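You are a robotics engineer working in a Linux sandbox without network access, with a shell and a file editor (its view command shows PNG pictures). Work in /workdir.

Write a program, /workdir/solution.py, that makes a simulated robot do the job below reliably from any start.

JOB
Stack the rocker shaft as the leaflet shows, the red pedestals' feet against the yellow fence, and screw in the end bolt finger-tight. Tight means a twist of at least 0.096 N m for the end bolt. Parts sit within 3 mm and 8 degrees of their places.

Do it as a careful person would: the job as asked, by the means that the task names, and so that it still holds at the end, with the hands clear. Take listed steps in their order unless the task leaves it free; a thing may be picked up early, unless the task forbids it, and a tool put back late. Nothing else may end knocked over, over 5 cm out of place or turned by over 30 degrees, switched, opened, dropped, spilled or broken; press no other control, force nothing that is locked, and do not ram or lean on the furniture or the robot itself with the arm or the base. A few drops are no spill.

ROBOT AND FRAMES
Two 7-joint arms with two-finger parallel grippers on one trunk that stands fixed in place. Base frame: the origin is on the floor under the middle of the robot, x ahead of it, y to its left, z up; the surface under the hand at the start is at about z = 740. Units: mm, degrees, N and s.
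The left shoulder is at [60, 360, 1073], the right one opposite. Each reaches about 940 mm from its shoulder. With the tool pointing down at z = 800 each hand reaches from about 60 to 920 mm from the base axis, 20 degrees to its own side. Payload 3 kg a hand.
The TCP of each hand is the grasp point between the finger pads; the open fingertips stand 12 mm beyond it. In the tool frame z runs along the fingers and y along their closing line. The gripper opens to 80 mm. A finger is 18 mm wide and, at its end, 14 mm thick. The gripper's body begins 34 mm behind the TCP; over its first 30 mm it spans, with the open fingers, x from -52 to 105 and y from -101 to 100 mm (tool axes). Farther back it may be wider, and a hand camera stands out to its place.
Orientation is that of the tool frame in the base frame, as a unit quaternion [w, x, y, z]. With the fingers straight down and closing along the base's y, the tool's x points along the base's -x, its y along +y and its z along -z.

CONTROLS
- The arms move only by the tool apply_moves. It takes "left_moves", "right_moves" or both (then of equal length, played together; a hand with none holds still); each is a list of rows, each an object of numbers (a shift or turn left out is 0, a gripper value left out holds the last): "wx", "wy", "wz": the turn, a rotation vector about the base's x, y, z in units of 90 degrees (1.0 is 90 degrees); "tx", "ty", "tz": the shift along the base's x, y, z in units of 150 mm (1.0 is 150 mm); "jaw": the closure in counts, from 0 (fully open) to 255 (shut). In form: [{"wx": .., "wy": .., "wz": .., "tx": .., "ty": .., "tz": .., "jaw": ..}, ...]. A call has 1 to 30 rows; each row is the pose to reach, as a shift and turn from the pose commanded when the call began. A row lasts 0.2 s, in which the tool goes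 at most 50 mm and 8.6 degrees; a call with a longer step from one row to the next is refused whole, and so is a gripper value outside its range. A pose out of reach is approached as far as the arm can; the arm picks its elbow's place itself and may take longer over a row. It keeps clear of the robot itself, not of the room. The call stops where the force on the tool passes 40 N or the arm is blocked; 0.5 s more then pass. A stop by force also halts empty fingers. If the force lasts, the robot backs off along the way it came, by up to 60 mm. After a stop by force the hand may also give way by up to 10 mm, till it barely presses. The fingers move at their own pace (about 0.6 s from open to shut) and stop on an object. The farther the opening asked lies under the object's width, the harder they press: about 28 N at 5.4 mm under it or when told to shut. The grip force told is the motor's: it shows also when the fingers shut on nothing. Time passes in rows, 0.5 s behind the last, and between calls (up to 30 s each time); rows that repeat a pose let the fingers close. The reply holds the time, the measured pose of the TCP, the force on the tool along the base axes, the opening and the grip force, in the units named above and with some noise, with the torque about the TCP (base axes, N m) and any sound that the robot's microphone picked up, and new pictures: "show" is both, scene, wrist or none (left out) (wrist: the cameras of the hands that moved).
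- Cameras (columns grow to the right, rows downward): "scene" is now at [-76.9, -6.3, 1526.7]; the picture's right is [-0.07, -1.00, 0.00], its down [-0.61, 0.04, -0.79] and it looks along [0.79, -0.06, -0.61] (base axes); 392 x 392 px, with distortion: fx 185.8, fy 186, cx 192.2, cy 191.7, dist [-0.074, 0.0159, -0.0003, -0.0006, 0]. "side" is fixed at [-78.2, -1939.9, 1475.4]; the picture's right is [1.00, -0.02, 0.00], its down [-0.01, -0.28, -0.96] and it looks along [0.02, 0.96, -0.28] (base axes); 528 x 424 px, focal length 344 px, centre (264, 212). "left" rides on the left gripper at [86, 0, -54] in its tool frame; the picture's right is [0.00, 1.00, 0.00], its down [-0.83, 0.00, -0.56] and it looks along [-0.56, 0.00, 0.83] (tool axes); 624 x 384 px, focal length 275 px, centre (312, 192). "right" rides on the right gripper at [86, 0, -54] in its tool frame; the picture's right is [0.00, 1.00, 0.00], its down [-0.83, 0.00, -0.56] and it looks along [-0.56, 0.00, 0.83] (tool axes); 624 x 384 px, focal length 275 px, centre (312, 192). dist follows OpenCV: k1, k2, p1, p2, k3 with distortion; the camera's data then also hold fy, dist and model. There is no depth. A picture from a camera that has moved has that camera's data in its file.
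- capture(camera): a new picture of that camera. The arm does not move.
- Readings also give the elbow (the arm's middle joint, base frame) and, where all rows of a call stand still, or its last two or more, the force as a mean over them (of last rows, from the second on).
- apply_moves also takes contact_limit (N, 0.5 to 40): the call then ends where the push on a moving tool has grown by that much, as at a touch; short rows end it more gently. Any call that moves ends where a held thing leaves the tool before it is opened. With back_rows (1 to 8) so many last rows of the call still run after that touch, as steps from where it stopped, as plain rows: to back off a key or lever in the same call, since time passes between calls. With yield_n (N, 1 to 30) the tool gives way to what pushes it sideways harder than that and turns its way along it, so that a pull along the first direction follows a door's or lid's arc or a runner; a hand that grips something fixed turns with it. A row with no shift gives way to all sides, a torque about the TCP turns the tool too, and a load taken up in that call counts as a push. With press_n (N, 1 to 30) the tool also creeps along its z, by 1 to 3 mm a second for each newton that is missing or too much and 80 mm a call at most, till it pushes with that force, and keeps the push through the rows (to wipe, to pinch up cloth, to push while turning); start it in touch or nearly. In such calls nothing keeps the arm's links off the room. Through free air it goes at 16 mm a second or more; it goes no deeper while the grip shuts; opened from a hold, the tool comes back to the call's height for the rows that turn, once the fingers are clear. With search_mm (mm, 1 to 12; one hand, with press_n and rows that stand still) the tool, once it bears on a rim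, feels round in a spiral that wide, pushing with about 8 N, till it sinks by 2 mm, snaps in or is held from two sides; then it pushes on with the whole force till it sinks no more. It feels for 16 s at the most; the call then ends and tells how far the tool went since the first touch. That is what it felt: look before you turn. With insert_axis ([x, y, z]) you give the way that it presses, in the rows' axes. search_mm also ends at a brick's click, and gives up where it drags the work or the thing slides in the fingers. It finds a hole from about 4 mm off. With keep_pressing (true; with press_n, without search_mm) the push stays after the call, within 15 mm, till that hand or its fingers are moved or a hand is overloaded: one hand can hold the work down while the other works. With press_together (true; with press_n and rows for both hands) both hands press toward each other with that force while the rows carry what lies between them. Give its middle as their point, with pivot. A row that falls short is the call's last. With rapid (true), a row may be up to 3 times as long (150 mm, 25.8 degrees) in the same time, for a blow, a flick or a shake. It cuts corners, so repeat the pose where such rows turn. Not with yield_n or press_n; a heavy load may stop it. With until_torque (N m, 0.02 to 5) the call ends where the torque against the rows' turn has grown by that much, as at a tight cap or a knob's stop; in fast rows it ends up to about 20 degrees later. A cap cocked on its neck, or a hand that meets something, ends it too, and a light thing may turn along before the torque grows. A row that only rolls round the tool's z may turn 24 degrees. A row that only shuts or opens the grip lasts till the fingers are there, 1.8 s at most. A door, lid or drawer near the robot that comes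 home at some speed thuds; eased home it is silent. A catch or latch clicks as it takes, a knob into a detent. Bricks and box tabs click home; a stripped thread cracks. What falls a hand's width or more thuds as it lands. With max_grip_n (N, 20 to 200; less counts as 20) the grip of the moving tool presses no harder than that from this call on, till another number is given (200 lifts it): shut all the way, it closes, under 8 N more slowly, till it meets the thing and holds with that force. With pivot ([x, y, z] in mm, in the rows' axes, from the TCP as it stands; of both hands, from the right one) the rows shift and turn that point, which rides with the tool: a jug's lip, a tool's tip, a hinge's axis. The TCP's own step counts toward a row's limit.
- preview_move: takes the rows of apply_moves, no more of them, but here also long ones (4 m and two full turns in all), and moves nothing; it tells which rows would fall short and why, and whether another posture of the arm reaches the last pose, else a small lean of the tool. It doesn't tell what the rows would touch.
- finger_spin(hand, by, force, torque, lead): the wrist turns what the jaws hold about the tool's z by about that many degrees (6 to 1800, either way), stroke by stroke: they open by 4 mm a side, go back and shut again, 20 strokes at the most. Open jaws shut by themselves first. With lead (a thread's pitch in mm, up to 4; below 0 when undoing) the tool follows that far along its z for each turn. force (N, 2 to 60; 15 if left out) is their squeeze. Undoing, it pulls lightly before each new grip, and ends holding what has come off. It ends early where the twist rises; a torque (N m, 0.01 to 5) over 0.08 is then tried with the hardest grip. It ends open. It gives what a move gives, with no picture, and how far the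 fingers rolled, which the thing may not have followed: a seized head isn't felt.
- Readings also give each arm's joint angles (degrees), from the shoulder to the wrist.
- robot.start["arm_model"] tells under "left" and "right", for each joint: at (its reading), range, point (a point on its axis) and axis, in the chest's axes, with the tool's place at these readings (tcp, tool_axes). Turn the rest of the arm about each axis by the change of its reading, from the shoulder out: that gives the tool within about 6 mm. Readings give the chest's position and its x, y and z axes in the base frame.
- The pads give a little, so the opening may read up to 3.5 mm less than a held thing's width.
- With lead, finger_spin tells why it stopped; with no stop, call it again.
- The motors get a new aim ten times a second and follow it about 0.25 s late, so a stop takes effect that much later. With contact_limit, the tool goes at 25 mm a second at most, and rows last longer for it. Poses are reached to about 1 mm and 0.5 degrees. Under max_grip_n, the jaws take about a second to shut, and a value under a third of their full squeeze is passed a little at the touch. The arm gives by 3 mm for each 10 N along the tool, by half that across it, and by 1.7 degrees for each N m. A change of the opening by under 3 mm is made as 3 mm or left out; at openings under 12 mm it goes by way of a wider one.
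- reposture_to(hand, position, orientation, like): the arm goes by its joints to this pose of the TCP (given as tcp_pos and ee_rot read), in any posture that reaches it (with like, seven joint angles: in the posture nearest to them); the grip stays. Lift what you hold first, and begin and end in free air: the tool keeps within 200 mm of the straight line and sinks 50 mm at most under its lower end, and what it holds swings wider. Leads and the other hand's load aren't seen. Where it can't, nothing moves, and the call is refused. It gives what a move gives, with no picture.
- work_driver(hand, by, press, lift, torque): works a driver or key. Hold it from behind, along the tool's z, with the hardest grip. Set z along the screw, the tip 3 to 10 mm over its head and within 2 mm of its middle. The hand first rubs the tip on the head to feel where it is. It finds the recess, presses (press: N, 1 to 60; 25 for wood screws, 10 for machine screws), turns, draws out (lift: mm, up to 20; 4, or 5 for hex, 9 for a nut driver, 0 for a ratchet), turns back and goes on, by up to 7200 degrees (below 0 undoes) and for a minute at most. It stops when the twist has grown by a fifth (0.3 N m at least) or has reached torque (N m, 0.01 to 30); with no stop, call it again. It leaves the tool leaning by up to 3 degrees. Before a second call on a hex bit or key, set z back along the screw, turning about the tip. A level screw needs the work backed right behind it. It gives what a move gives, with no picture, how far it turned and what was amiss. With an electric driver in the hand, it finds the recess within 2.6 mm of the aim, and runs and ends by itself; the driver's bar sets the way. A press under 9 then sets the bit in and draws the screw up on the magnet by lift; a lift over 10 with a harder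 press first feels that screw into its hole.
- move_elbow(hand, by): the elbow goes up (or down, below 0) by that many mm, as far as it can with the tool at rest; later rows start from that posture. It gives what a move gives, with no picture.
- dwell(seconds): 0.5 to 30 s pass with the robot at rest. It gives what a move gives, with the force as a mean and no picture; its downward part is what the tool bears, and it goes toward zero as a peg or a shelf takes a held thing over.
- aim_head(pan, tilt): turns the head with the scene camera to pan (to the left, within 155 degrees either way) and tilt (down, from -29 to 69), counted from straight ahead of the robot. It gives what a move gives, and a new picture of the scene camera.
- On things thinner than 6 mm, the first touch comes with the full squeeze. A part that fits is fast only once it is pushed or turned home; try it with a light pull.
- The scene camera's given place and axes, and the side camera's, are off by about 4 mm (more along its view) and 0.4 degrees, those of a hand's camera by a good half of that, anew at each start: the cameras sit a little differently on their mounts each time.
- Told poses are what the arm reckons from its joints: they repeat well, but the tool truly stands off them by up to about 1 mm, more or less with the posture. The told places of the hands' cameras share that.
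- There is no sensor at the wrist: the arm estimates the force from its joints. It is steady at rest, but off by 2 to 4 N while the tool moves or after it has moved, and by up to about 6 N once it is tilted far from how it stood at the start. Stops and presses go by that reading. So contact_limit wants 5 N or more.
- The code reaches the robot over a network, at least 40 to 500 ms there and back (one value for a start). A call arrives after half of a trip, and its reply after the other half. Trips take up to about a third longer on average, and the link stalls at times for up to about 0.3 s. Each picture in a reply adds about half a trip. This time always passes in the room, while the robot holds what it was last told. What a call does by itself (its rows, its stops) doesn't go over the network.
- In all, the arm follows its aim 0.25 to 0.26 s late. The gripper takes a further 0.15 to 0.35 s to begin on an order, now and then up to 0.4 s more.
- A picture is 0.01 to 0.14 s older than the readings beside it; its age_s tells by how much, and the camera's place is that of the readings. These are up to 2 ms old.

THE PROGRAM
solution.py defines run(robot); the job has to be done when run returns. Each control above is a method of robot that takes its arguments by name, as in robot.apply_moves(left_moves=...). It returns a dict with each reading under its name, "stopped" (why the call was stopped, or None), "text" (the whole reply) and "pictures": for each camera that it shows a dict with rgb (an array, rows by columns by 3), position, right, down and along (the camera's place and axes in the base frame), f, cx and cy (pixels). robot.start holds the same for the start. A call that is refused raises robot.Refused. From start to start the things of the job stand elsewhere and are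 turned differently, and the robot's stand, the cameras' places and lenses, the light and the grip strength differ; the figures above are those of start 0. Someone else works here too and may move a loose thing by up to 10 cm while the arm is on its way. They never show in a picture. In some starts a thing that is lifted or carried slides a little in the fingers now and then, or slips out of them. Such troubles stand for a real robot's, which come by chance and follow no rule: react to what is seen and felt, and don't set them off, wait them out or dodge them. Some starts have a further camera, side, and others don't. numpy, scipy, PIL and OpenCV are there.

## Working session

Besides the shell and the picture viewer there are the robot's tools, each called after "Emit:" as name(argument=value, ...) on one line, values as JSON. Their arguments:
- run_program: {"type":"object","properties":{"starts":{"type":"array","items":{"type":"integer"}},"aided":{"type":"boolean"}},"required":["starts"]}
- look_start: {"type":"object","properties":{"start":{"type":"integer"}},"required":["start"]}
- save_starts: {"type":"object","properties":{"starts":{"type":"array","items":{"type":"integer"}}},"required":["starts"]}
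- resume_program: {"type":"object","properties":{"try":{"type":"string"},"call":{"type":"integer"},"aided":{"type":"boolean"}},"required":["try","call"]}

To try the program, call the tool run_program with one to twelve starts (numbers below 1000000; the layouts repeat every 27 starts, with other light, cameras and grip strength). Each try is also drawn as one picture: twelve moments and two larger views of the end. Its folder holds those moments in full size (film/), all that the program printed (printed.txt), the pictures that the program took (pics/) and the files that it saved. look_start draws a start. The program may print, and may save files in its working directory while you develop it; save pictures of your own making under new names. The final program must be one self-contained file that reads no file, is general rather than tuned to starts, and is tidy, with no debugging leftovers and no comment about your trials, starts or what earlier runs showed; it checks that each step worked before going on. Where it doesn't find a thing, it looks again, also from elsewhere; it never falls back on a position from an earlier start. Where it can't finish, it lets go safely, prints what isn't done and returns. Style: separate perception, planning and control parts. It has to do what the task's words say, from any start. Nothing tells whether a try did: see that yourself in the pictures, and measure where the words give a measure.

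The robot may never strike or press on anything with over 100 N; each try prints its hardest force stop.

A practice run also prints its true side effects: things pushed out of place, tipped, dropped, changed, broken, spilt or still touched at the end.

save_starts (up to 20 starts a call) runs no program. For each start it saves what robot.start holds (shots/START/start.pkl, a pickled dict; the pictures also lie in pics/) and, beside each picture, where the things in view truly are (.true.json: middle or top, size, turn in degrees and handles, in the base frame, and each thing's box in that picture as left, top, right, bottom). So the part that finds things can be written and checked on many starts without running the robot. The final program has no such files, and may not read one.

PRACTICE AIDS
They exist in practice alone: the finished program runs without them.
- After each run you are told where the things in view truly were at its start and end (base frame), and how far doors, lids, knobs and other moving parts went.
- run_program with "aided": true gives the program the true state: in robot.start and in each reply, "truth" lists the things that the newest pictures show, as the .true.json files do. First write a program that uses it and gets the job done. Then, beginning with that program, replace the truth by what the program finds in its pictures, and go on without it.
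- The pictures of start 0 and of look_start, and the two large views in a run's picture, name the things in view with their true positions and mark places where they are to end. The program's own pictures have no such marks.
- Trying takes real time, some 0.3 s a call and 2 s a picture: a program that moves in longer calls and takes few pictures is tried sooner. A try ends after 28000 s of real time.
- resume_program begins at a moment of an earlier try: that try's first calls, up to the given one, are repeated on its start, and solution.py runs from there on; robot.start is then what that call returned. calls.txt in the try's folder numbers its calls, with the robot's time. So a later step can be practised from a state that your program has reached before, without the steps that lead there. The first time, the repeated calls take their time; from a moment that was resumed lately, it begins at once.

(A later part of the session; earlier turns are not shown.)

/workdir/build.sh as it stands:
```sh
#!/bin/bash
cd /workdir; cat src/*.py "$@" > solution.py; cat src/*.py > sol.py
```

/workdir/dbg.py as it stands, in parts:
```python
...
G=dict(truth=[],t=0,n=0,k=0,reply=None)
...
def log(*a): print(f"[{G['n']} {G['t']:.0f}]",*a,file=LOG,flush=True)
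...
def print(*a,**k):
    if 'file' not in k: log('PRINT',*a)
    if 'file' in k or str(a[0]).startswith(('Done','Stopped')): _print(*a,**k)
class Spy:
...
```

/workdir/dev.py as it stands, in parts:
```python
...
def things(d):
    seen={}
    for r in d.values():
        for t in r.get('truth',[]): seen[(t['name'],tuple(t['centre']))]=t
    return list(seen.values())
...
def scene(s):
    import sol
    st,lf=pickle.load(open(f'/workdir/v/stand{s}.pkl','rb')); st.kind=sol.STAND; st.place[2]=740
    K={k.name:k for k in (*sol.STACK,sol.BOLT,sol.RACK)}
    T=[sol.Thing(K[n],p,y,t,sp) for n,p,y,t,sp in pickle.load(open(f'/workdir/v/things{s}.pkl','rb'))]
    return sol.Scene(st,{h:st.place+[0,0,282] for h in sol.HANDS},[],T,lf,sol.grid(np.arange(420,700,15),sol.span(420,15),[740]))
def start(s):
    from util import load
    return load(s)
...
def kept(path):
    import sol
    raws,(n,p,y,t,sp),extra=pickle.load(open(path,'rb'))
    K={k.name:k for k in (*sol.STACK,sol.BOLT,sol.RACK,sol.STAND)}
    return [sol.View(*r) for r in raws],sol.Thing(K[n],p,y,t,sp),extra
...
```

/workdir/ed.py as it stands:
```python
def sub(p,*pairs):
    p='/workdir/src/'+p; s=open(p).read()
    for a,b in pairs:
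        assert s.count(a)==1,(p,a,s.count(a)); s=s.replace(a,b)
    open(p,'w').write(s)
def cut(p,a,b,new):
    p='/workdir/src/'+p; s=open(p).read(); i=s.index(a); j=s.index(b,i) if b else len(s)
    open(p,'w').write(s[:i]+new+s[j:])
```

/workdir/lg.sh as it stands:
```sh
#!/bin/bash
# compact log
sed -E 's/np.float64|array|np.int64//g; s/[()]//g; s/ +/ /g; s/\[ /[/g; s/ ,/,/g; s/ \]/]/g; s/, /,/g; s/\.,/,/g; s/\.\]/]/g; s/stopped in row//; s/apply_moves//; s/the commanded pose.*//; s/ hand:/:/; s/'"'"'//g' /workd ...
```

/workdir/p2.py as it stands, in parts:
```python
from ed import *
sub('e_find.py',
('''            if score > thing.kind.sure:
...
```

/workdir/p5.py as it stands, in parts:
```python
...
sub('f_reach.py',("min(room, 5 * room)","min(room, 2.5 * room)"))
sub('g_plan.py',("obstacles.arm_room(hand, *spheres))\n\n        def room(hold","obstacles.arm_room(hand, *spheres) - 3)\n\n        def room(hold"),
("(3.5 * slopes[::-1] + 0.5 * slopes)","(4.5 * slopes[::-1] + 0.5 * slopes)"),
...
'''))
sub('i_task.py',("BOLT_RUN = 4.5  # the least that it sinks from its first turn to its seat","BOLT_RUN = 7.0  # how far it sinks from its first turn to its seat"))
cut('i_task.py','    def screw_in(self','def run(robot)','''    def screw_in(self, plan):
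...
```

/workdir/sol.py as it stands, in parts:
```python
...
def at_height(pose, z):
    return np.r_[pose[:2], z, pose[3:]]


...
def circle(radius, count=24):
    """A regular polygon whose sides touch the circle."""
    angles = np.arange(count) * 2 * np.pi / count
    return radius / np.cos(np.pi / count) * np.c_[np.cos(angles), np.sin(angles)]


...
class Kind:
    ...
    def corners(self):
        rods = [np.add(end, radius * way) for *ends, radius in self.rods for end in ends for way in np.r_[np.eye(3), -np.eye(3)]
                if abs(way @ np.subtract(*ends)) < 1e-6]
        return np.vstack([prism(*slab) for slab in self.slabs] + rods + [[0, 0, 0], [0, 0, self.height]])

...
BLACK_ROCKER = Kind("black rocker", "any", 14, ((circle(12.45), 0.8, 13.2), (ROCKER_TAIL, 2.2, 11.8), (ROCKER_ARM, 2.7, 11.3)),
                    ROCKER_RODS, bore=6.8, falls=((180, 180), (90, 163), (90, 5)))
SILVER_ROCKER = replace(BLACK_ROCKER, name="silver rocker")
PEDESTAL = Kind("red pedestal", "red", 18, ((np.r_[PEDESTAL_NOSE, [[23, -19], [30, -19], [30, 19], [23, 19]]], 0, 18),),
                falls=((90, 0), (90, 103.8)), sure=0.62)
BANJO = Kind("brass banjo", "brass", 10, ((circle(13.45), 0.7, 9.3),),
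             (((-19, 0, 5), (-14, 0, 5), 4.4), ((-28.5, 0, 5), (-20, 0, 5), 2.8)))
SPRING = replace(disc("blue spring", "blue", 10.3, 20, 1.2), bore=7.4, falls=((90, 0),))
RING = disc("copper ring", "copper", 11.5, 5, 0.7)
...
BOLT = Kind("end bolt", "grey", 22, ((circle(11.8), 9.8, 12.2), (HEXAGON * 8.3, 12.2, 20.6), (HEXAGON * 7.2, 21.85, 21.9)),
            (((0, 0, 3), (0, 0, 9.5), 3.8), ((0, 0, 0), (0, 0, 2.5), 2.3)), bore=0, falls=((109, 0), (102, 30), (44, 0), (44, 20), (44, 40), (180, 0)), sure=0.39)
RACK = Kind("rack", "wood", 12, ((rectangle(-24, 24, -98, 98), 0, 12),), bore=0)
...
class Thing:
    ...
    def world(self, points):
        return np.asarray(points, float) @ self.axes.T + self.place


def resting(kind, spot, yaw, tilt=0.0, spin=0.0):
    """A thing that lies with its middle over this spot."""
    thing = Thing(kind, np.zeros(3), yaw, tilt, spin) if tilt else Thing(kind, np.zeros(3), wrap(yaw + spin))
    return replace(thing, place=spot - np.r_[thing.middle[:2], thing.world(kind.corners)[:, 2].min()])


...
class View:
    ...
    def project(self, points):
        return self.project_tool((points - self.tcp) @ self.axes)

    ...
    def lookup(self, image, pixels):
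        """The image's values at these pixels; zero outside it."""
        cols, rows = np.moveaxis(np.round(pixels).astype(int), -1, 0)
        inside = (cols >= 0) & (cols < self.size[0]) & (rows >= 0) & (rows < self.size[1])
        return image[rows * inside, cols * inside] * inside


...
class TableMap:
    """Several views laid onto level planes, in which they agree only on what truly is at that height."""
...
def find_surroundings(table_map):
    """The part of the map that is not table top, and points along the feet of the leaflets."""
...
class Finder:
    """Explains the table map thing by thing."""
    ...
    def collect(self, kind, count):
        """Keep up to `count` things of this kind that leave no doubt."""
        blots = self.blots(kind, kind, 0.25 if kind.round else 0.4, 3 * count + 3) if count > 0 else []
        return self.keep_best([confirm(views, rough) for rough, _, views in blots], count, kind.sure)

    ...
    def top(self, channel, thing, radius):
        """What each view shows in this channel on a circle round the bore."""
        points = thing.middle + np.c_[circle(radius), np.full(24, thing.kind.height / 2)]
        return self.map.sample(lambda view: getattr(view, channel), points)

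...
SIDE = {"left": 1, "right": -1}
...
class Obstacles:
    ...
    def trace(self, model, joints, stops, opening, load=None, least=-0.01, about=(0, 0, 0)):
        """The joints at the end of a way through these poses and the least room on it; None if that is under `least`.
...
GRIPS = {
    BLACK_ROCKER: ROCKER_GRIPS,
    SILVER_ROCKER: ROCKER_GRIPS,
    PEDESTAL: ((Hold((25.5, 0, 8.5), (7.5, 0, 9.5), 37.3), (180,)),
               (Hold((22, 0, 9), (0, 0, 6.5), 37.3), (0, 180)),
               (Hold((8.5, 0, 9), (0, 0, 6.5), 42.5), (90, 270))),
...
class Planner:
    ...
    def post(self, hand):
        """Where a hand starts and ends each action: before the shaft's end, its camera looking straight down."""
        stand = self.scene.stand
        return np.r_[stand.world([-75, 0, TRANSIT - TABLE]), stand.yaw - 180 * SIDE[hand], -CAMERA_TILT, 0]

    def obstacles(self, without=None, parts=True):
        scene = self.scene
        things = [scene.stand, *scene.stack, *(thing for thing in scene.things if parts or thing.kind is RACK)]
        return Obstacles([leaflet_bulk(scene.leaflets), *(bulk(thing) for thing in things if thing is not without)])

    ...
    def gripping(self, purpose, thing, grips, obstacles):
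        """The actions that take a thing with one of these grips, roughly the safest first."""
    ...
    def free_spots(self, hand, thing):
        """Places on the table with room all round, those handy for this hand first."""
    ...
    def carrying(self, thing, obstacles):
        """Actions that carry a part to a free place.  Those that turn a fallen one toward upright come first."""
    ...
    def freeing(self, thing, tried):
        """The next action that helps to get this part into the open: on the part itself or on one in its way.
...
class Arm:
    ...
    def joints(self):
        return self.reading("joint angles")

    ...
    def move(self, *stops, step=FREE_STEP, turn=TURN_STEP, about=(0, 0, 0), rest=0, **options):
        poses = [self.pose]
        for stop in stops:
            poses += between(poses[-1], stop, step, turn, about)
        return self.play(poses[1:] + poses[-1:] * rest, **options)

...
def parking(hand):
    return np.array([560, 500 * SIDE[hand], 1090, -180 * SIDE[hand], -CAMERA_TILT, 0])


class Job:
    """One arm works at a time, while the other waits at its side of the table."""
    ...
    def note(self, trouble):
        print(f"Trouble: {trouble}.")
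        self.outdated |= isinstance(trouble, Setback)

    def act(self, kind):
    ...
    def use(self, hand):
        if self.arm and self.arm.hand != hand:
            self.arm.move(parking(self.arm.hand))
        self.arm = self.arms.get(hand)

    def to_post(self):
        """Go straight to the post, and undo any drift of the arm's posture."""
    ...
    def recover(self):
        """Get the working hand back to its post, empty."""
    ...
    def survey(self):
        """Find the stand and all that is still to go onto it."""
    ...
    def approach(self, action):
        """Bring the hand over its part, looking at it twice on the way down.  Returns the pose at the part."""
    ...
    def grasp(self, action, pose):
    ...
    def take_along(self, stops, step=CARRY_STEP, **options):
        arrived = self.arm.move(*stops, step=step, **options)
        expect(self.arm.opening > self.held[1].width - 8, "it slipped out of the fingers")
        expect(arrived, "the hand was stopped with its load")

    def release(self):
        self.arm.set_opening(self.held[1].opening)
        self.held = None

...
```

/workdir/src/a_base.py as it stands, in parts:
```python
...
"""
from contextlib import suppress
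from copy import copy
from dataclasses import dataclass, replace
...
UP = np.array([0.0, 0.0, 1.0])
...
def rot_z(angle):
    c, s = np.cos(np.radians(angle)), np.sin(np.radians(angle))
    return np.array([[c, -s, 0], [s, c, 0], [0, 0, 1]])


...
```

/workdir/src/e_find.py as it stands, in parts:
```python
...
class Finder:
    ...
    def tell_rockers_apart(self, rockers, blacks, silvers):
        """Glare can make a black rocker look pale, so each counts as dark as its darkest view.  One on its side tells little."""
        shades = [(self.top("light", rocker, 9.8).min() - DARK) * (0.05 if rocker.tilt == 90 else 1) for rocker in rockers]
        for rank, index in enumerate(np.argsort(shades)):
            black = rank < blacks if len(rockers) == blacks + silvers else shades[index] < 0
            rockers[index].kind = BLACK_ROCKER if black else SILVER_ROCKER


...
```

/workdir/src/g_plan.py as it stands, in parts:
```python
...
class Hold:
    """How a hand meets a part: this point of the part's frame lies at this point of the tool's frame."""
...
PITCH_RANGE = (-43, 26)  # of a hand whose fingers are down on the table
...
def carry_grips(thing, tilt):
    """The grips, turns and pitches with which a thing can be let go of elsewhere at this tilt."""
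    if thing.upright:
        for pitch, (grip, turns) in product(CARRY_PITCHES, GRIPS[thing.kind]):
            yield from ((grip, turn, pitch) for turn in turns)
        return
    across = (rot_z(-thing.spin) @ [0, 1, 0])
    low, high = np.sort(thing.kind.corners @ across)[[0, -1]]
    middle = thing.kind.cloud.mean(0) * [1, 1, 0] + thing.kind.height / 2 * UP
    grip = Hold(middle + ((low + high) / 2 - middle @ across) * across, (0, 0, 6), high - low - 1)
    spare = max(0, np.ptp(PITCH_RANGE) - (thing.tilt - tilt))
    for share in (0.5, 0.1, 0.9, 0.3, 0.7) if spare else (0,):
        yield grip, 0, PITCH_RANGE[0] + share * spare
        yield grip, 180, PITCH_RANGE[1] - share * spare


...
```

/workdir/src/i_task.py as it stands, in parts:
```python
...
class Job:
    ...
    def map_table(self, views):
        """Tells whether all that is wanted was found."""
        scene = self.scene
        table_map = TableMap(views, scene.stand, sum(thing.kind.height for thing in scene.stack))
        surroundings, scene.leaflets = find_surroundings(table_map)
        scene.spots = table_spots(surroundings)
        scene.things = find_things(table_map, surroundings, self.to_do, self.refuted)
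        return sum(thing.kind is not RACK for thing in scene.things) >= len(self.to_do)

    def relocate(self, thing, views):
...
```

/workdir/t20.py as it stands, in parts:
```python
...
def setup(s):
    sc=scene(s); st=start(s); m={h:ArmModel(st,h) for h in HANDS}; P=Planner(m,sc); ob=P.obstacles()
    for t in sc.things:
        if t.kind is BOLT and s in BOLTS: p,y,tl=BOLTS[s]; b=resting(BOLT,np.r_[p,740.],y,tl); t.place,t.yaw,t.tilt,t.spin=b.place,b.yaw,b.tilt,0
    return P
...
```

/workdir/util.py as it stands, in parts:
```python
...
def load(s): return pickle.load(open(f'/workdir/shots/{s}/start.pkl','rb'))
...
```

```bash
cd /workdir; export OMP_NUM_THREADS=1; cat > t63.py <<'E'
from dev import *
from sol import *
import sys,time,glob
from multiprocessing import Pool
np.set_printoptions(suppress=True,precision=2,linewidth=200)
def one(r):
    V,st,n=kept(r+'/001_survey.pkl')
    M=TableMap(V,st,0); sur,lf=find_surroundings(M); F=Finder(M,sur,()); F.collect(PEDESTAL,4); F.collect(RACK,1); R=F.collect(BLACK_ROCKER,8)
    sh=np.sort([F.top('light',t,9.8).min() for t in R]); C={'black rocker':[],'silver rocker':[]}
    for f in sorted(glob.glob(r+'/*_table.pkl')):
        n=pickle.load(open(f,'rb'))[1]
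        if n[0] in C and n[3]==0:
            W,t,_=kept(f)
            if len(W)==2:
                p=t.middle+np.c_[circle(9.8),np.full(24,7)]; C[n[0]].append(min(np.median(v.lookup(v.light,v.project(p))) for v in W))
    return f"{r[5:]} {sh} close B {np.sort(C['black rocker'])[-3:]} S {np.sort(C['silver rocker'])[:3]}"
cv2.setNumThreads(1)
with Pool(2) as p:
    for l in p.imap(one,sorted(glob.glob('runs/03[28]_start*')+glob.glob('runs/040_start*'))): print(l,flush=True)
E
timeout 560 python t63.py
```

```text
032_start18 [-1.35 -1.35 -1.21 -0.84 -0.02  0.27  0.29  0.45] close B [-0.88 -0.86 -0.8 ] S [0.18 0.34 0.38]
032_start28 [-1.21 -1.14 -1.1  -1.09  0.06  0.16  0.19  0.27] close B [-0.79 -0.78 -0.72] S [0.1  0.21 0.25]
032_start33 [-1.48 -1.26 -1.25 -1.19 -0.1  -0.    0.02  0.3 ] close B [-0.8  -0.79 -0.78] S [0.28 0.3  0.43]
032_start48 [-1.49 -1.4  -1.29 -1.21  0.06  0.07  0.16  0.24] close B [-1.05 -0.92 -0.92] S [0.3  0.32 0.35]
032_start5 [-1.48 -1.41 -1.23 -1.09  0.04  0.09  0.23  0.32] close B [-1.02 -0.62 -0.6 ] S [0.14 0.25 0.37]
032_start51 [-1.31 -1.19 -1.15 -1.12  0.08  0.15  0.17  0.23] close B [-1.13 -0.85 -0.77] S [0.22 0.55 0.73]
032_start7 [-1.45 -1.24 -1.22 -1.21  0.09  0.15  0.16  0.21] close B [-1.03 -0.92 -0.62] S [-0.11 -0.04  0.19]
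032_start8 [-1.28 -1.25 -1.23 -1.21  0.11  0.22  0.3   0.32] close B [-0.98 -0.94 -0.85] S [0.15 0.24 0.4 ]
038_start36 [-1.34 -1.16 -1.15 -1.07  0.18  0.19  0.22  0.31] close B [-0.85 -0.38 -0.22] S [0.24 0.28 0.31]
038_start37 [-1.31 -1.26 -1.26 -0.7  -0.01  0.34  0.36  0.4 ] close B [-0.91 -0.88 -0.78] S [0.51 0.53 0.53]
038_start38 [-1.47 -1.45 -1.32 -1.19  0.11  0.15  0.21  0.32] close B [-0.7  -0.25 -0.13] S [0.21 0.31 0.43]
038_start40 [-1.41 -1.36 -1.25 -0.81  0.03  0.07  0.22  0.24] close B [-1.03 -0.74 -0.65] S [0.35 0.41 0.41]
038_start42 [-1.31 -1.28 -1.17 -1.15  0.04  0.08  0.23  0.36] close B [-1.19 -1.07 -0.84] S [0.06 0.32 0.37]
038_start53 [-1.23 -1.22 -1.15 -1.09 -0.1  -0.06 -0.04  0.19] close B [-1.03 -0.94 -0.9 ] S [0.14 0.16 0.27]
038_start75 [-1.25 -1.24 -1.23 -1.16  0.07  0.09  0.11  0.17] close B [-1.01 -0.96 -0.46] S [0.26 0.35 0.36]
038_start78 [-1.23 -1.2  -1.2  -1.18 -0.    0.03  0.09  0.29] close B [-0.99 -0.89 -0.81] S [0.12 0.31 0.35]
040_start14 [-1.39 -1.13 -0.99 -0.6   0.08  0.14  0.15  0.48] close B [-0.82 -0.82 -0.39] S [0.06 0.34 0.39]
040_start16 [-1.37 -1.27 -1.19 -1.19  0.07  0.26  0.33  0.59] close B [-0.48 -0.3  -0.1 ] S [0.11 0.23 0.31]
040_start17 [-1.2  -1.19 -1.19 -1.15 -0.1  -0.04  0.12  0.14] close B [-0.89 -0.88 -0.56] S [0.4  0.43 0.6 ]
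040_start19 [-1.45 -1.36 -1.21 -0.85  0.04  0.22  0.29  0.31] close B [-0.99 -0.9  -0.87] S [-0.01  0.1   0.34]
040_start20 [-1.43 -1.38 -1.36 -0.95  0.11  0.16  0.35  0.35] close B [-1.05 -1.01 -0.81] S [0.14 0.18 0.28]
040_start22 [-1.41 -1.2  -1.15 -0.97 -0.12  0.27  0.29  0.5 ] close B [-0.65 -0.51 -0.48] S [0.34 0.35 0.42]
040_start23 [-1.44 -1.34 -1.2  -1.13  0.01  0.04  0.07  0.26] close B [-0.96 -0.91  1.13] S [-0.04  0.26  0.47]
040_start75 [-1.32 -1.23 -1.21 -1.2   0.05  0.1   0.13  0.19] close B [-0.94 -0.86 -0.8 ] S [0.16 0.19 0.22]
```

```bash
cd /workdir; export OMP_NUM_THREADS=1; cat > e_.py <<'E'
from ed import *
sub('e_find.py',('''            black = rank < blacks if len(rockers) == blacks + silvers else shades[index] < 0
''','''            black = rank < blacks if len(rockers) == blacks + silvers and abs(shades[index]) < 0.15 else shades[index] < 0
'''))
sub('i_task.py',('''        return sum(thing.kind is not RACK for thing in scene.things) >= len(self.to_do)
''','''        return not Counter(self.to_do) - Counter(thing.kind for thing in scene.things)
'''))
sub('a_base.py',('from contextlib import suppress\n','from collections import Counter\nfrom contextlib import suppress\n'))
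cut('g_plan.py','    across = (rot_z(-thing.spin)','    spare = max(0, np.ptp(PITCH_RANGE)','''    corners = thing.kind.corners
    across = corners @ rot_z(-thing.spin)[:, 1]
    middle = np.mean([corners[np.abs(across - end) < 0.5].mean(0) for end in (across.min(), across.max())], 0)
    grip = Hold(middle + max(0, thing.floor + 7 - thing.world(middle)[2]) * UP @ thing.axes, (0, 0, 6), np.ptp(across) - 1)
''')
E
python e_.py; ./build.sh dbg.py; for n in $(ls runs | grep -E '^0(3[28]|40)_start'); do echo "== $n"; ./lg.sh $n | grep -E "ACTION|PRINT Trouble|SURVEY" | awk '/ACTION/{a=$0} /slipped|slid|isnt|needs|didnt|doesnt|stopped|touched|landed|blocked/{sub(/.*Trouble: /,""); split(a,b," "); t=$0; printf("   %s %s %s | %s\n", b[4], b[7], b[8], t)} /SURVEY/{ if (match($0,/\} \[.*/)) {s=substr($0,RSTART+2); if (s ~ /rocker|ped|spring|banjo|ring|washer/) print "      S:", substr(s,1,110)} }' | cut -c1-150 | head -12; done 2>&1 | head -150
```

```text
== 032_start18
== 032_start28
== 032_start33
== 032_start48
== 032_start5
== 032_start51
== 032_start7
== 032_start8
== 038_start36
   18 stack,right,end bolt,[553,-332,766,147,0,0],room | the end bolt needs another approach.
== 038_start37
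   0 drag,right,red pedestal,[771.4,-61.7,769,118.9,-0,0],room | the red pedestal isnt where it was left.
   5 stack,right,red pedestal,[757,-110.4,755.7,-81,-15,0],room | the fingers landed on something.
== 038_start38
== 038_start40
== 038_start42
   1 stack,left,red pedestal,[465.1,-117,758,-89.1,0,0],room | the fingers didnt close on it.
   18 carry,right,end bolt,[513.6,-262.4,755.1,174,3.5,0],room | the end bolt needs another approach.
== 038_start53
   7 stack,right,copper ring,[604.5,-225,772,120,0,0],room | it has slid in the fingers.
   7 stack,right,copper ring,[507.8,-164.7,753.2,120,0,0],room | it has slid in the fingers.
   7 stack,right,copper ring,[511,-164.4,753.2,135,0,0],room | it has slid in the fingers.
   9 stack,right,copper ring,[604.5,-274.5,772,120,0,0],room | it has slid in the fingers.
   13 drag,right,blue spring,[784.6,-164.5,775.3,-92.7,-25.5,-2.8],room | the blue spring needs another approach.
== 038_start75
   0 drag,right,blue spring,[845.3,-49.1,810.7,198,-20.8,-55.1],room | the hand touched something.
   0 drag,right,blue spring,[855.5,-52.1,812.3,168,0,-59.6],room | the blue spring needs another approach.
   0 drag,right,blue spring,[852.4,-56.7,812.6,194.2,-16.6,-54.3],room | the blue spring needs another approach.
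   1 stack,right,red pedestal,[467.5,-224.7,758,180.4,0,0],room | the fingers didnt close on it.
== 038_start78
   0 drag,right,blue spring,[812.9,-78.4,781.8,-91.1,-54.6,-10.9],room | the blue spring isnt where it was left.
   5 stack,right,red pedestal,[743.5,-202.3,755.7,12,-15,0],room | the fingers didnt close on it.
   13 drag,right,blue spring,[862.6,-110.4,778.3,116,4.8,-25.5],room | the blue spring needs another approach.
   13 drag,right,blue spring,[798.1,-154.3,771.8,130.4,0,0],room | the blue spring needs another approach.
   13 drag,right,blue spring,[805.6,-167,771.8,127,-0,0],room | the blue spring needs another approach.
   13 drag,right,blue spring,[833.8,-182,772.9,-18.2,8,-0],room | the blue spring needs another approach.
   13 drag,right,blue spring,[810.7,-169.6,771.8,133.2,-0,0],room | the blue spring needs another approach.
   13 drag,right,blue spring,[802,-162.7,771.8,-41.4,-0,-0],room | the blue spring needs another approach.
   13 drag,right,blue spring,[806.1,-163.8,771.8,144.7,0,0],room | the blue spring needs another approach.
   13 drag,right,blue spring,[837.2,-111.8,777.8,-5,-0,21.3],room | the blue spring needs another approach.
   13 drag,right,blue spring,[877.9,-168,774,212,-20,0],room | the blue spring needs another approach.
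   13 drag,right,blue spring,[840.9,-112.2,777.3,161,0,-22.4],room | the blue spring needs another approach.
== 040_start14
== 040_start16
   0 drag,right,silver rocker,[757.9,-11.5,767.1,-68.8,-37.6,0],room | the silver rocker isnt where it was left.
   3 stack,right,blue spring,[792,-264.5,755,135,0,0],room | it slipped out of the fingers.
   6 stack,left,black rocker,[399.2,129.3,753.5,-49.5,0,0],room | it slipped out of the fingers.
   6 stack,right,black rocker,[482.3,25.6,753.5,148.5,0,0],room | it slipped out of the fingers.
   11 stack,right,red pedestal,[700.9,-279.8,758,-12,0,0],room | it slipped out of the fingers.
   14 carry,left,silver rocker,[564,-24.5,753.5,-211.5,0,0],room | it slipped out of the fingers.
== 040_start17
== 040_start19
   1 stack,right,red pedestal,[540.3,-20.7,758,145.5,0,0],room | the fingers didnt close on it.
== 040_start20
   0 carry,left,silver rocker,[768.3,13.1,756.2,78,-35,0],room | it slipped out of the fingers.
   0 carry,left,silver rocker,[767.7,14.5,756.1,81,-44,0],room | it slipped out of the fingers.
   4 stack,left,silver rocker,[578.8,169.2,753.5,-177,0,0],room | it slipped out of the fingers.
      S: [silver rocker,[559,84,754],90,end bolt,[601,-364,740],0.0]
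   11 stack,right,red pedestal,[752.1,-80.9,758,4.5,0,0],room | the red pedestal needs another approach.
   12 carry,right,silver rocker,[560,-7.6,753.5,6,0,0],room | it slipped out of the fingers.
      S: [silver rocker,[556,84.5,754],90,end bolt,[601,-364,740],0.0]
   14 carry,left,silver rocker,[561.5,93.7,759.2,-93,24.2,0],room | the silver rocker isnt where it was.
      S: [silver rocker,[600.5,-367.5,754],180,end bolt,[580.8,107.9,754.2],102]
   14 carry,right,silver rocker,[600.4,-373.3,755.9,28.5,26,0],room | the silver rocker isnt where it was.
      S: [silver rocker,[598,-245,768],90,end bolt,[601,-363.5,740],0.0]
   14 carry,right,silver rocker,[588.7,-239.7,773.2,-1.5,24.2,0],room | the silver rocker isnt where it was.
== 040_start22
   5 stack,right,red pedestal,[713.4,-132.6,758,186,0,0],room | the fingers landed on something.
== 040_start23
   0 stack,right,black rocker,[598,88.4,753.5,169.5,0,0],room | it slipped out of the fingers.
   0 stack,right,black rocker,[555.7,105,753.5,120,0,0],room | the black rocker needs another approach.
   5 stack,right,red pedestal,[621.9,-224,758,-93,0,0],room | the red pedestal needs another approach.
   6 carry,right,black rocker,[553.8,107.9,754,122,5.3,0],room | the black rocker isnt where it was.
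   10 carry,left,black rocker,[582.3,51.8,753.5,-54,0,0],room | the black rocker needs another approach.
   10 carry,right,black rocker,[498.2,128.5,759.2,91.6,24.2,0],room | the black rocker isnt where it was.
   14 carry,right,silver rocker,[509,-288,753.5,118.5,0,0],room | the silver rocker isnt where it was.
      S: [silver rocker,[445,-190,768],90,end bolt,[511,-283,740],0.0]
   14 carry,right,silver rocker,[454.5,-195.1,773.2,180,24.2,0],room | the silver rocker isnt where it was.
      S: [silver rocker,[495,-229.5,770],90,end bolt,[511,-282.5,740],0.0]
      S: [silver rocker,[554.5,-320,754],180,end bolt,[914,529.9,741.2],44]
   14 carry,right,silver rocker,[556.6,-324.6,754,201,5.3,0],room | the silver rocker isnt where it was.
== 040_start75
```

```bash
cd /workdir; export OMP_NUM_THREADS=1; cat > x_fall.py <<'E'
import re as _re
PLANS=[[(SILVER_ROCKER,0,180),(PEDESTAL,1,0),(SPRING,0,None)],
       [(BLACK_ROCKER,0,0),(PEDESTAL,2,90),(BANJO,0,180)],
       [(SILVER_ROCKER,0,0),(PEDESTAL,1,180),(SPRING,0,None)],
       [(BLACK_ROCKER,0,180),(PEDESTAL,2,270),(RING,0,None)]]
def tip(job,kind,gi,turn):
    P=job.planner; grip,turns=GRIPS[kind][gi]
    for t in job.scene.things:
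        if t.kind is not kind or not t.upright: continue
        for a in islice(P.gripping('carry',t,[(grip,tn,p) for tn in ([turn] if turn is not None else turns) for p in (10,0)],P.obstacles(t)),3):
            h=a.hand; yaw=-180*SIDE[h]; post=P.post(h)
            for spot in P.free_spots(h,t):
              for z in (798,812,830):
                pose=np.r_[spot[:2],z,yaw,-78,0]; way=[post,at_height(pose,1000),pose]
                if not P.obstacles().trace(P.models[h],P.joints[h],way,80): continue
                job.use(h); job.to_post(); job.grasp(a,job.approach(a)); job.take_along(a.way[::-1]); job.take_along(way[1:])
                job.release(); job.arm.move(way[1],rest=1,look=True); job.arm.move(post); job.to_post()
                job.scene.things.append(resting(kind,spot,0)); log('TIPPED',kind.name,turn,pose); return
    log('NOT TIPPED',kind.name)
def run(robot):
    robot=Spy(robot); s=int(_re.findall(r'start(\d+)',os.getcwd())[0])
    try:
        job=Job(robot)
        for hand, arm in job.arms.items(): arm.move(np.r_[parking(hand)[:2], 1120, arm.pose[3:]], parking(hand))
        job.survey()
        for k in PLANS[s%4]:
            try: tip(job,*k)
            except ChangeOfPlan as e: job.note(e); job.recover()
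        job.outdated=True; fresh=False
        def nxt(self,kind):
            F=[t for t in self.scene.things if not t.upright and t.kind is not BOLT]
            return next(filter(None,(self.freeing(t,[]) for t in F)),None)
        globals()['_na']=nxt
        for _ in range(16):
            try:
                if G['t']>800: break
                if job.outdated:
                    job.survey(); log('TRUTH',[(t['name'],t['centre'],t['yaw'],t['tilt']) for t in G['truth'] if t['tilt']>10]); continue
                if not any(not t.upright and t.kind is not BOLT for t in job.scene.things): break
                job.act(SPRING)
            except ChangeOfPlan as e: job.note(e); job.recover()
        log('END',[(t.kind.name,t.place,t.tilt) for t in job.scene.things if t.tilt])
    except Exception: log(traceback.format_exc())
E
./build.sh dbg.py x_fall.py; python - <<'E'
from t20 import *
P=setup(25); sc=P.scene
for kind,falls in ((SILVER_ROCKER,BLACK_ROCKER.falls),(PEDESTAL,PEDESTAL.falls),(SPRING,SPRING.falls),(BOLT,BOLT.falls[:2]+BOLT.falls[-1:])):
  for fall in falls:
    o=[]
    for yaw in (0,70,140,200,290):
        t=resting(kind,P.free_spots('left',sc.things[0])[0],yaw,*fall); sc.things.append(t)
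        a=next(P.carrying(t,P.obstacles(t)),None); sc.things.remove(t)
        o.append(a and f'{a.hand[0]} p{a.pose[4]:.0f} >{a.target.tilt} at{a.hold.at[2]:.1f}')
    print(kind.name,fall,np.round(a.hold.point,1),round(a.hold.width,1),o)
E
```

```text
silver rocker (180, 180) [-0.1 -5.2  7. ] 66.7 ['l p-43 >90 at9.5', 'l p26 >90 at9.2', 'r p-43 >90 at9.5', 'r p26 >90 at9.2', 'r p26 >90 at9.2']
silver rocker (90, 163) [-3.3 -5.   7. ] 68.0 ['l p-41 >0.0 at8.8', 'l p24 >0.0 at8.2', 'l p24 >0.0 at8.2', 'r p24 >0.0 at8.2', 'r p24 >0.0 at8.2']
silver rocker (90, 5) [ 4.7 -5.2  7. ] 66.2 ['l p-41 >0.0 at9.2', 'l p24 >0.0 at8.7', 'l p24 >0.0 at8.7', 'r p24 >0.0 at8.7', 'r p24 >0.0 at8.7']
red pedestal (90, 0) [23.  0.  9.] 37.0 ['l p-41 >0.0 at9.5', 'l p24 >0.0 at9.1', 'l p24 >0.0 at9.1', 'r p24 >0.0 at9.1', 'r p24 >0.0 at9.1']
red pedestal (90, 103.8) [ 8.7 -8.3  9. ] 45.7 ['l p24 >0.0 at9.1', 'l p24 >0.0 at9.1', 'l p24 >0.0 at9.1', 'r p24 >0.0 at9.1', 'r p24 >0.0 at9.1']
blue spring (90, 0) [-0.  0. 10.] 19.8 ['l p-41 >0.0 at6.9', 'l p24 >0.0 at6.0', 'l p24 >0.0 at6.0', 'r p24 >0.0 at6.0', 'r p24 >0.0 at6.0']
end bolt (109, 0) [-0.  0. 11.] 22.8 ['l p22 >44 at6.0', 'l p22 >44 at6.0', 'l p22 >44 at6.0', 'r p22 >44 at6.0', 'r p22 >44 at6.0']
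end bolt (102, 30) [-0.  0. 11.] 22.8 ['l p16 >44 at6.0', 'l p16 >44 at6.0', 'l p16 >44 at6.0', 'r p16 >44 at6.0', 'r p16 >44 at6.0']
end bolt (180, 0) [-0.  0. 11.] 22.8 ['l p-43 >109 at6.5', 'l p26 >109 at6.0', 'r p-43 >109 at6.5', 'r p26 >109 at6.0', 'r p26 >109 at6.0']
```

Emit:
run_program(starts=[16,25,14,19,12,17,2,3], aided=true)

```text
start 16: the program ran to its end; ended at 317 s after 119 calls; force stops 0; side effects: none; picture: runs/041_start16/film.png
truly, at the start (base frame, mm): exhaust rocker middle [402.0, 125.0, 747.0], turned 41.0 degrees; rocker pedestal middle [635.0, -117.0, 749.0], turned -14.0 degrees; intake rocker middle [560.0, -22.0, 747.0], turned 164.0 degrees; spacer spring middle [571.0, -414.0, 750.0], turned 46.0 degrees; intake rocker middle [556.0, 255.0, 747.0], turned -73.0 degrees; rocker pedestal middle [555.0, -120.0, 749.0], turned 11.0 degrees; exhaust rocker middle [541.0, 90.0, 747.0], turned -116.0 degrees; copper ring middle [462.0, -80.0, 766.0], turned -109.0 degrees; oil feed banjo middle [417.0, -294.0, 745.0], turned -131.0 degrees; copper ring middle [443.0, -126.0, 766.0], turned -118.0 degrees; exhaust rocker middle [682.0, 106.0, 747.0], turned -40.0 degrees; rocker pedestal middle [712.0, -129.0, 749.0], turned -68.0 degrees; intake rocker middle [627.0, 191.0, 747.0], turned -82.0 degrees; spacer spring middle [791.0, -263.0, 750.0], turned 123.0 degrees; intake rocker middle [748.0, -7.0, 747.0], turned 130.0 degrees; rocker pedestal middle [710.0, -282.0, 749.0], turned 78.0 degrees
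truly, at the end (base frame, mm): exhaust rocker middle [500.0, 198.0, 747.0], turned 46.0 degrees; rocker pedestal middle [635.0, -117.0, 749.0], turned -14.0 degrees; intake rocker middle [560.0, -22.0, 747.0], turned 164.0 degrees; spacer spring middle [407.0, 33.0, 750.0], turned 89.0 degrees; intake rocker middle [556.0, 255.0, 747.0], turned -73.0 degrees; rocker pedestal middle [555.0, -120.0, 749.0], turned 11.0 degrees; exhaust rocker middle [541.0, 90.0, 747.0], turned -116.0 degrees; copper ring middle [462.0, -80.0, 766.0], turned -109.0 degrees; oil feed banjo middle [417.0, -294.0, 745.0], turned -131.0 degrees; copper ring middle [443.0, -126.0, 766.0], turned -118.0 degrees; exhaust rocker middle [682.0, 106.0, 747.0], turned -40.0 degrees; rocker pedestal middle [712.0, -129.0, 749.0], turned -68.0 degrees; intake rocker middle [563.0, -290.0, 747.0], turned -89.0 degrees; spacer spring middle [791.0, -263.0, 750.0], turned 123.0 degrees; rocker pedestal middle [493.0, -209.0, 749.0], turned 89.0 degrees; exhaust rocker middle [777.0, 190.0, 747.0], turned 56.0 degrees

start 25: the program ran to its end; ended at 152 s after 56 calls; force stops 0; side effects: none; picture: runs/041_start25/film.png
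truly, at the start (base frame, mm): exhaust rocker middle [472.0, 53.0, 747.0], turned -165.0 degrees; rocker pedestal middle [597.0, -105.0, 749.0], turned 47.0 degrees; intake rocker middle [610.0, -38.0, 747.0], turned -5.0 degrees; spacer spring middle [646.0, -333.0, 750.0], turned 97.0 degrees; intake rocker middle [648.0, 140.0, 747.0], turned 151.0 degrees; rocker pedestal middle [736.0, -193.0, 749.0], turned 123.0 degrees; exhaust rocker middle [638.0, 46.0, 747.0], turned 76.0 degrees; oil feed banjo middle [814.0, -108.0, 745.0], turned 8.0 degrees; exhaust rocker middle [736.0, 85.0, 747.0], turned -71.0 degrees; rocker pedestal middle [818.0, -178.0, 749.0], turned -109.0 degrees; intake rocker middle [729.0, 194.0, 747.0], turned -78.0 degrees; spacer spring middle [751.0, -265.0, 750.0], turned 113.0 degrees; intake rocker middle [833.0, 14.0, 747.0], turned -98.0 degrees; rocker pedestal middle [699.0, -297.0, 749.0], turned -95.0 degrees; exhaust rocker middle [785.0, 206.0, 747.0], turned -93.0 degrees
truly, at the end (base frame, mm): exhaust rocker middle [472.0, 53.0, 747.0], turned -167.0 degrees; rocker pedestal middle [510.0, 97.0, 749.0], turned 146.0 degrees; intake rocker middle [610.0, -38.0, 747.0], turned -5.0 degrees; spacer spring middle [646.0, -333.0, 750.0], turned 97.0 degrees; intake rocker middle [648.0, 140.0, 747.0], turned 151.0 degrees; rocker pedestal middle [736.0, -193.0, 749.0], turned 123.0 degrees; exhaust rocker middle [575.0, 122.0, 747.0], turned 58.0 degrees; copper ring middle [444.0, -72.0, 766.0], turned -57.0 degrees; oil feed banjo middle [814.0, -108.0, 745.0], turned 8.0 degrees; copper ring middle [468.0, -115.0, 766.0], turned -66.0 degrees; exhaust rocker middle [736.0, 85.0, 747.0], turned -71.0 degrees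; rocker pedestal middle [818.0, -178.0, 749.0], turned -109.0 degrees; intake rocker middle [729.0, 194.0, 747.0], turned -78.0 degrees; spacer spring middle [751.0, -265.0, 750.0], turned 113.0 degrees; intake rocker middle [833.0, 14.0, 747.0], turned -98.0 degrees; rocker pedestal middle [699.0, -297.0, 749.0], turned -95.0 degrees

start 14: the program ran to its end; ended at 321 s after 98 calls; force stops 0; side effects: none; picture: runs/041_start14/film.png
truly, at the start (base frame, mm): exhaust rocker middle [566.0, 335.0, 747.0], turned 142.0 degrees; rocker pedestal middle [672.0, -57.0, 749.0], turned -95.0 degrees; intake rocker middle [480.0, 62.0, 747.0], turned 113.0 degrees; intake rocker middle [678.0, 338.0, 747.0], turned -122.0 degrees; rocker pedestal middle [721.0, -181.0, 749.0], turned 176.0 degrees; exhaust rocker middle [636.0, 194.0, 747.0], turned -80.0 degrees; copper ring middle [602.0, -18.0, 766.0], turned -89.0 degrees; oil feed banjo middle [475.0, -44.0, 745.0], turned -169.0 degrees; copper ring middle [599.0, -68.0, 766.0], turned -98.0 degrees; exhaust rocker middle [793.0, 65.0, 747.0], turned -89.0 degrees; rocker pedestal middle [743.0, -73.0, 749.0], turned -64.0 degrees; intake rocker middle [603.0, 122.0, 747.0], turned 177.0 degrees; spacer spring middle [653.0, -297.0, 750.0], turned -24.0 degrees; intake rocker middle [810.0, 195.0, 747.0], turned 179.0 degrees; rocker pedestal middle [787.0, -188.0, 749.0], turned -110.0 degrees; exhaust rocker middle [773.0, 338.0, 747.0], turned -108.0 degrees
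truly, at the end (base frame, mm): exhaust rocker middle [566.0, 335.0, 747.0], turned 142.0 degrees; rocker pedestal middle [672.0, -57.0, 749.0], turned -95.0 degrees; intake rocker middle [480.0, 62.0, 747.0], turned 113.0 degrees; spacer spring middle [464.0, -165.0, 751.0], turned -96.0 degrees; intake rocker middle [422.0, -237.0, 747.0], turned 77.0 degrees; rocker pedestal middle [668.0, -122.0, 749.0], turned 174.0 degrees; exhaust rocker middle [636.0, 194.0, 747.0], turned -80.0 degrees; copper ring middle [602.0, -18.0, 766.0], turned -89.0 degrees; oil feed banjo middle [475.0, -44.0, 745.0], turned -169.0 degrees; copper ring middle [599.0, -68.0, 766.0], turned -98.0 degrees; exhaust rocker middle [793.0, 65.0, 747.0], turned -89.0 degrees; rocker pedestal middle [743.0, -73.0, 749.0], turned -64.0 degrees; intake rocker middle [603.0, 122.0, 747.0], turned 177.0 degrees; spacer spring middle [653.0, -297.0, 750.0], turned -24.0 degrees; intake rocker middle [810.0, 195.0, 747.0], turned 179.0 degrees; rocker pedestal middle [787.0, -188.0, 749.0], turned -110.0 degrees

start 19: the program ran to its end; ended at 444 s after 162 calls; force stops 0; side effects: none; picture: runs/041_start19/film.png
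truly, at the start (base frame, mm): exhaust rocker middle [519.0, 228.0, 747.0], turned -25.0 degrees; rocker pedestal middle [533.0, -15.0, 749.0], turned -125.0 degrees; intake rocker middle [389.0, 72.0, 747.0], turned 48.0 degrees; spacer spring middle [682.0, -367.0, 750.0], turned 4.0 degrees; intake rocker middle [541.0, 125.0, 747.0], turned -67.0 degrees; rocker pedestal middle [584.0, -244.0, 749.0], turned -159.0 degrees; exhaust rocker middle [619.0, 107.0, 747.0], turned -107.0 degrees; copper ring middle [515.0, -87.0, 766.0], turned -90.0 degrees; oil feed banjo middle [756.0, -46.0, 745.0], turned -159.0 degrees; copper ring middle [512.0, -137.0, 766.0], turned -99.0 degrees; exhaust rocker middle [696.0, 90.0, 747.0], turned -61.0 degrees; rocker pedestal middle [660.0, -143.0, 749.0], turned 143.0 degrees; intake rocker middle [668.0, 267.0, 747.0], turned 62.0 degrees; spacer spring middle [747.0, -265.0, 750.0], turned -145.0 degrees; intake rocker middle [790.0, 33.0, 747.0], turned 179.0 degrees; rocker pedestal middle [739.0, -166.0, 749.0], turned 99.0 degrees
truly, at the end (base frame, mm): exhaust rocker middle [491.0, 223.0, 747.0], turned -132.0 degrees; rocker pedestal middle [533.0, -15.0, 749.0], turned -125.0 degrees; intake rocker middle [389.0, 72.0, 747.0], turned 48.0 degrees; spacer spring middle [682.0, -367.0, 750.0], turned 4.0 degrees; intake rocker middle [541.0, 125.0, 747.0], turned -67.0 degrees; rocker pedestal middle [570.0, 294.0, 749.0], turned 180.0 degrees; exhaust rocker middle [619.0, 107.0, 747.0], turned -107.0 degrees; copper ring middle [407.0, -76.0, 752.0], turned -90.0 degrees; oil feed banjo middle [756.0, -46.0, 745.0], turned -159.0 degrees; copper ring middle [512.0, -137.0, 766.0], turned -99.0 degrees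; exhaust rocker middle [696.0, 90.0, 747.0], turned -61.0 degrees; rocker pedestal middle [660.0, -143.0, 749.0], turned 143.0 degrees; intake rocker middle [668.0, 267.0, 747.0], turned 62.0 degrees; spacer spring middle [747.0, -265.0, 750.0], turned -145.0 degrees; intake rocker middle [790.0, 33.0, 747.0], turned 179.0 degrees; rocker pedestal middle [739.0, -166.0, 749.0], turned 99.0 degrees

start 12: the program ran to its end; ended at 504 s after 160 calls; force stops 0; side effects: none; picture: runs/041_start12/film.png
truly, at the start (base frame, mm): exhaust rocker middle [514.0, 97.0, 747.0], turned 16.0 degrees; rocker pedestal middle [577.0, -148.0, 749.0], turned -112.0 degrees; intake rocker middle [544.0, -28.0, 747.0], turned 52.0 degrees; spacer spring middle [779.0, -83.0, 750.0], turned 170.0 degrees; intake rocker middle [524.0, 234.0, 747.0], turned -114.0 degrees; rocker pedestal middle [604.0, -226.0, 749.0], turned -90.0 degrees; exhaust rocker middle [632.0, 113.0, 747.0], turned -101.0 degrees; copper ring middle [455.0, -20.0, 766.0], turned -92.0 degrees; oil feed banjo middle [863.0, -21.0, 745.0], turned -8.0 degrees; exhaust rocker middle [723.0, 97.0, 747.0], turned 112.0 degrees; rocker pedestal middle [671.0, -225.0, 749.0], turned 73.0 degrees; intake rocker middle [676.0, 212.0, 747.0], turned 114.0 degrees; spacer spring middle [710.0, -391.0, 750.0], turned -29.0 degrees; intake rocker middle [759.0, 6.0, 747.0], turned -154.0 degrees; rocker pedestal middle [666.0, -298.0, 749.0], turned -168.0 degrees; exhaust rocker middle [777.0, 257.0, 747.0], turned -132.0 degrees
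truly, at the end (base frame, mm): exhaust rocker middle [514.0, 97.0, 747.0], turned 16.0 degrees; rocker pedestal middle [577.0, -148.0, 749.0], turned -112.0 degrees; intake rocker middle [429.0, 142.0, 747.0], turned -140.0 degrees; spacer spring middle [420.0, -266.0, 750.0], turned -12.0 degrees; intake rocker middle [524.0, 234.0, 747.0], turned -114.0 degrees; rocker pedestal middle [604.0, -226.0, 749.0], turned -90.0 degrees; exhaust rocker middle [632.0, 113.0, 747.0], turned -101.0 degrees; copper ring middle [455.0, -20.0, 766.0], turned -92.0 degrees; oil feed banjo middle [863.0, -21.0, 745.0], turned -8.0 degrees; copper ring middle [450.0, -70.0, 766.0], turned -101.0 degrees; exhaust rocker middle [723.0, 97.0, 747.0], turned 112.0 degrees; rocker pedestal middle [671.0, -225.0, 749.0], turned 73.0 degrees; intake rocker middle [676.0, 212.0, 747.0], turned 114.0 degrees; spacer spring middle [710.0, -391.0, 750.0], turned -29.0 degrees; rocker pedestal middle [519.0, -255.0, 749.0], turned 90.0 degrees; exhaust rocker middle [777.0, 257.0, 747.0], turned -132.0 degrees

start 17: the program ran to its end; ended at 392 s after 133 calls; force stops 0; side effects: none; picture: runs/041_start17/film.png
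truly, at the start (base frame, mm): exhaust rocker middle [543.0, 131.0, 747.0], turned 61.0 degrees; rocker pedestal middle [703.0, -158.0, 749.0], turned -127.0 degrees; intake rocker middle [578.0, -12.0, 747.0], turned -137.0 degrees; spacer spring middle [838.0, -208.0, 750.0], turned 111.0 degrees; intake rocker middle [656.0, 181.0, 747.0], turned -91.0 degrees; rocker pedestal middle [706.0, -255.0, 749.0], turned 116.0 degrees; exhaust rocker middle [671.0, 84.0, 747.0], turned -88.0 degrees; copper ring middle [591.0, -216.0, 766.0], turned -72.0 degrees; oil feed banjo middle [517.0, -262.0, 745.0], turned -49.0 degrees; copper ring middle [604.0, -264.0, 766.0], turned -81.0 degrees; exhaust rocker middle [775.0, 78.0, 747.0], turned -98.0 degrees; rocker pedestal middle [778.0, -201.0, 749.0], turned -168.0 degrees; intake rocker middle [745.0, 166.0, 747.0], turned -79.0 degrees; spacer spring middle [582.0, -96.0, 750.0], turned -83.0 degrees; intake rocker middle [787.0, -20.0, 747.0], turned -115.0 degrees; rocker pedestal middle [815.0, -326.0, 749.0], turned -100.0 degrees
truly, at the end (base frame, mm): exhaust rocker middle [543.0, 131.0, 747.0], turned 61.0 degrees; rocker pedestal middle [703.0, -158.0, 749.0], turned -127.0 degrees; intake rocker middle [578.0, -12.0, 747.0], turned -137.0 degrees; spacer spring middle [838.0, -208.0, 750.0], turned 111.0 degrees; intake rocker middle [656.0, 181.0, 747.0], turned -91.0 degrees; rocker pedestal middle [706.0, -255.0, 749.0], turned 116.0 degrees; exhaust rocker middle [481.0, 199.0, 747.0], turned 118.0 degrees; copper ring middle [591.0, -216.0, 766.0], turned -72.0 degrees; oil feed banjo middle [627.0, 241.0, 745.0], turned -117.0 degrees; copper ring middle [604.0, -264.0, 766.0], turned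 -81.0 degrees; exhaust rocker middle [775.0, 78.0, 747.0], turned -98.0 degrees; rocker pedestal middle [447.0, -229.0, 749.0], turned -54.0 degrees; intake rocker middle [745.0, 166.0, 747.0], turned -79.0 degrees; spacer spring middle [582.0, -96.0, 750.0], turned -83.0 degrees; intake rocker middle [787.0, -20.0, 747.0], turned -115.0 degrees; rocker pedestal middle [815.0, -326.0, 749.0], turned -100.0 degrees

start 2: the program ran to its end; ended at 360 s after 126 calls; force stops 0; side effects: none; picture: runs/041_start2/film.png
truly, at the start (base frame, mm): exhaust rocker middle [620.0, 54.0, 747.0], turned -81.0 degrees; rocker pedestal middle [624.0, -96.0, 749.0], turned 119.0 degrees; intake rocker middle [469.0, 20.0, 747.0], turned -85.0 degrees; spacer spring middle [698.0, -319.0, 750.0], turned 128.0 degrees; intake rocker middle [644.0, 195.0, 747.0], turned -90.0 degrees; rocker pedestal middle [633.0, -266.0, 749.0], turned -69.0 degrees; exhaust rocker middle [675.0, 55.0, 747.0], turned -95.0 degrees; copper ring middle [519.0, -63.0, 766.0], turned -105.0 degrees; oil feed banjo middle [788.0, -370.0, 745.0], turned 151.0 degrees; copper ring middle [503.0, -110.0, 766.0], turned -114.0 degrees; exhaust rocker middle [747.0, 32.0, 747.0], turned 161.0 degrees; rocker pedestal middle [802.0, -122.0, 749.0], turned 123.0 degrees; intake rocker middle [735.0, 198.0, 747.0], turned 89.0 degrees; spacer spring middle [626.0, -422.0, 750.0], turned 129.0 degrees; intake rocker middle [817.0, 5.0, 747.0], turned 95.0 degrees; rocker pedestal middle [719.0, -187.0, 749.0], turned -159.0 degrees
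truly, at the end (base frame, mm): exhaust rocker middle [620.0, 54.0, 747.0], turned -81.0 degrees; rocker pedestal middle [624.0, -96.0, 749.0], turned 119.0 degrees; intake rocker middle [469.0, 20.0, 747.0], turned -85.0 degrees; spacer spring middle [362.0, -91.0, 750.0], turned -90.0 degrees; intake rocker middle [512.0, 167.0, 747.0], turned 77.0 degrees; rocker pedestal middle [633.0, -266.0, 749.0], turned -69.0 degrees; exhaust rocker middle [675.0, 55.0, 747.0], turned -95.0 degrees; copper ring middle [519.0, -63.0, 766.0], turned -105.0 degrees; oil feed banjo middle [788.0, -370.0, 745.0], turned 151.0 degrees; copper ring middle [503.0, -110.0, 766.0], turned -114.0 degrees; exhaust rocker middle [747.0, 32.0, 747.0], turned 161.0 degrees; rocker pedestal middle [802.0, -122.0, 749.0], turned 123.0 degrees; intake rocker middle [735.0, 198.0, 747.0], turned 89.0 degrees; spacer spring middle [626.0, -422.0, 750.0], turned 129.0 degrees; intake rocker middle [817.0, 5.0, 747.0], turned 95.0 degrees; rocker pedestal middle [561.0, -190.0, 749.0], turned -92.0 degrees

start 3: the program ran to its end; ended at 207 s after 76 calls; force stops 0; side effects: none; picture: runs/041_start3/film.png
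truly, at the start (base frame, mm): exhaust rocker middle [571.0, 148.0, 747.0], turned 163.0 degrees; rocker pedestal middle [697.0, -135.0, 749.0], turned -109.0 degrees; intake rocker middle [620.0, 26.0, 747.0], turned -94.0 degrees; spacer spring middle [777.0, -337.0, 750.0], turned 62.0 degrees; intake rocker middle [645.0, 247.0, 747.0], turned -112.0 degrees; rocker pedestal middle [664.0, -233.0, 749.0], turned -75.0 degrees; exhaust rocker middle [661.0, 121.0, 747.0], turned -76.0 degrees; copper ring middle [467.0, -17.0, 766.0], turned -69.0 degrees; oil feed banjo middle [635.0, -319.0, 745.0], turned 42.0 degrees; copper ring middle [481.0, -65.0, 766.0], turned -78.0 degrees; exhaust rocker middle [750.0, 129.0, 747.0], turned -88.0 degrees; rocker pedestal middle [803.0, -119.0, 749.0], turned 25.0 degrees; intake rocker middle [756.0, 238.0, 747.0], turned -81.0 degrees; spacer spring middle [599.0, -63.0, 750.0], turned -169.0 degrees; intake rocker middle [812.0, -38.0, 747.0], turned -174.0 degrees; rocker pedestal middle [812.0, -248.0, 749.0], turned -74.0 degrees
truly, at the end (base frame, mm): exhaust rocker middle [571.0, 148.0, 747.0], turned 163.0 degrees; rocker pedestal middle [697.0, -135.0, 749.0], turned -109.0 degrees; intake rocker middle [620.0, 26.0, 747.0], turned -94.0 degrees; spacer spring middle [777.0, -337.0, 750.0], turned 62.0 degrees; intake rocker middle [645.0, 247.0, 747.0], turned -112.0 degrees; rocker pedestal middle [389.0, -191.0, 749.0], turned -62.0 degrees; exhaust rocker middle [699.0, 212.0, 747.0], turned -63.0 degrees; copper ring middle [467.0, -17.0, 766.0], turned -69.0 degrees; oil feed banjo middle [635.0, -319.0, 745.0], turned 42.0 degrees; copper ring middle [468.0, 181.0, 752.0], turned -90.0 degrees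; exhaust rocker middle [750.0, 129.0, 747.0], turned -88.0 degrees; rocker pedestal middle [803.0, -119.0, 749.0], turned 25.0 degrees; intake rocker middle [756.0, 238.0, 747.0], turned -81.0 degrees; spacer spring middle [599.0, -63.0, 750.0], turned -169.0 degrees; intake rocker middle [812.0, -38.0, 747.0], turned -174.0 degrees; rocker pedestal middle [812.0, -248.0, 749.0], turned -74.0 degrees
```

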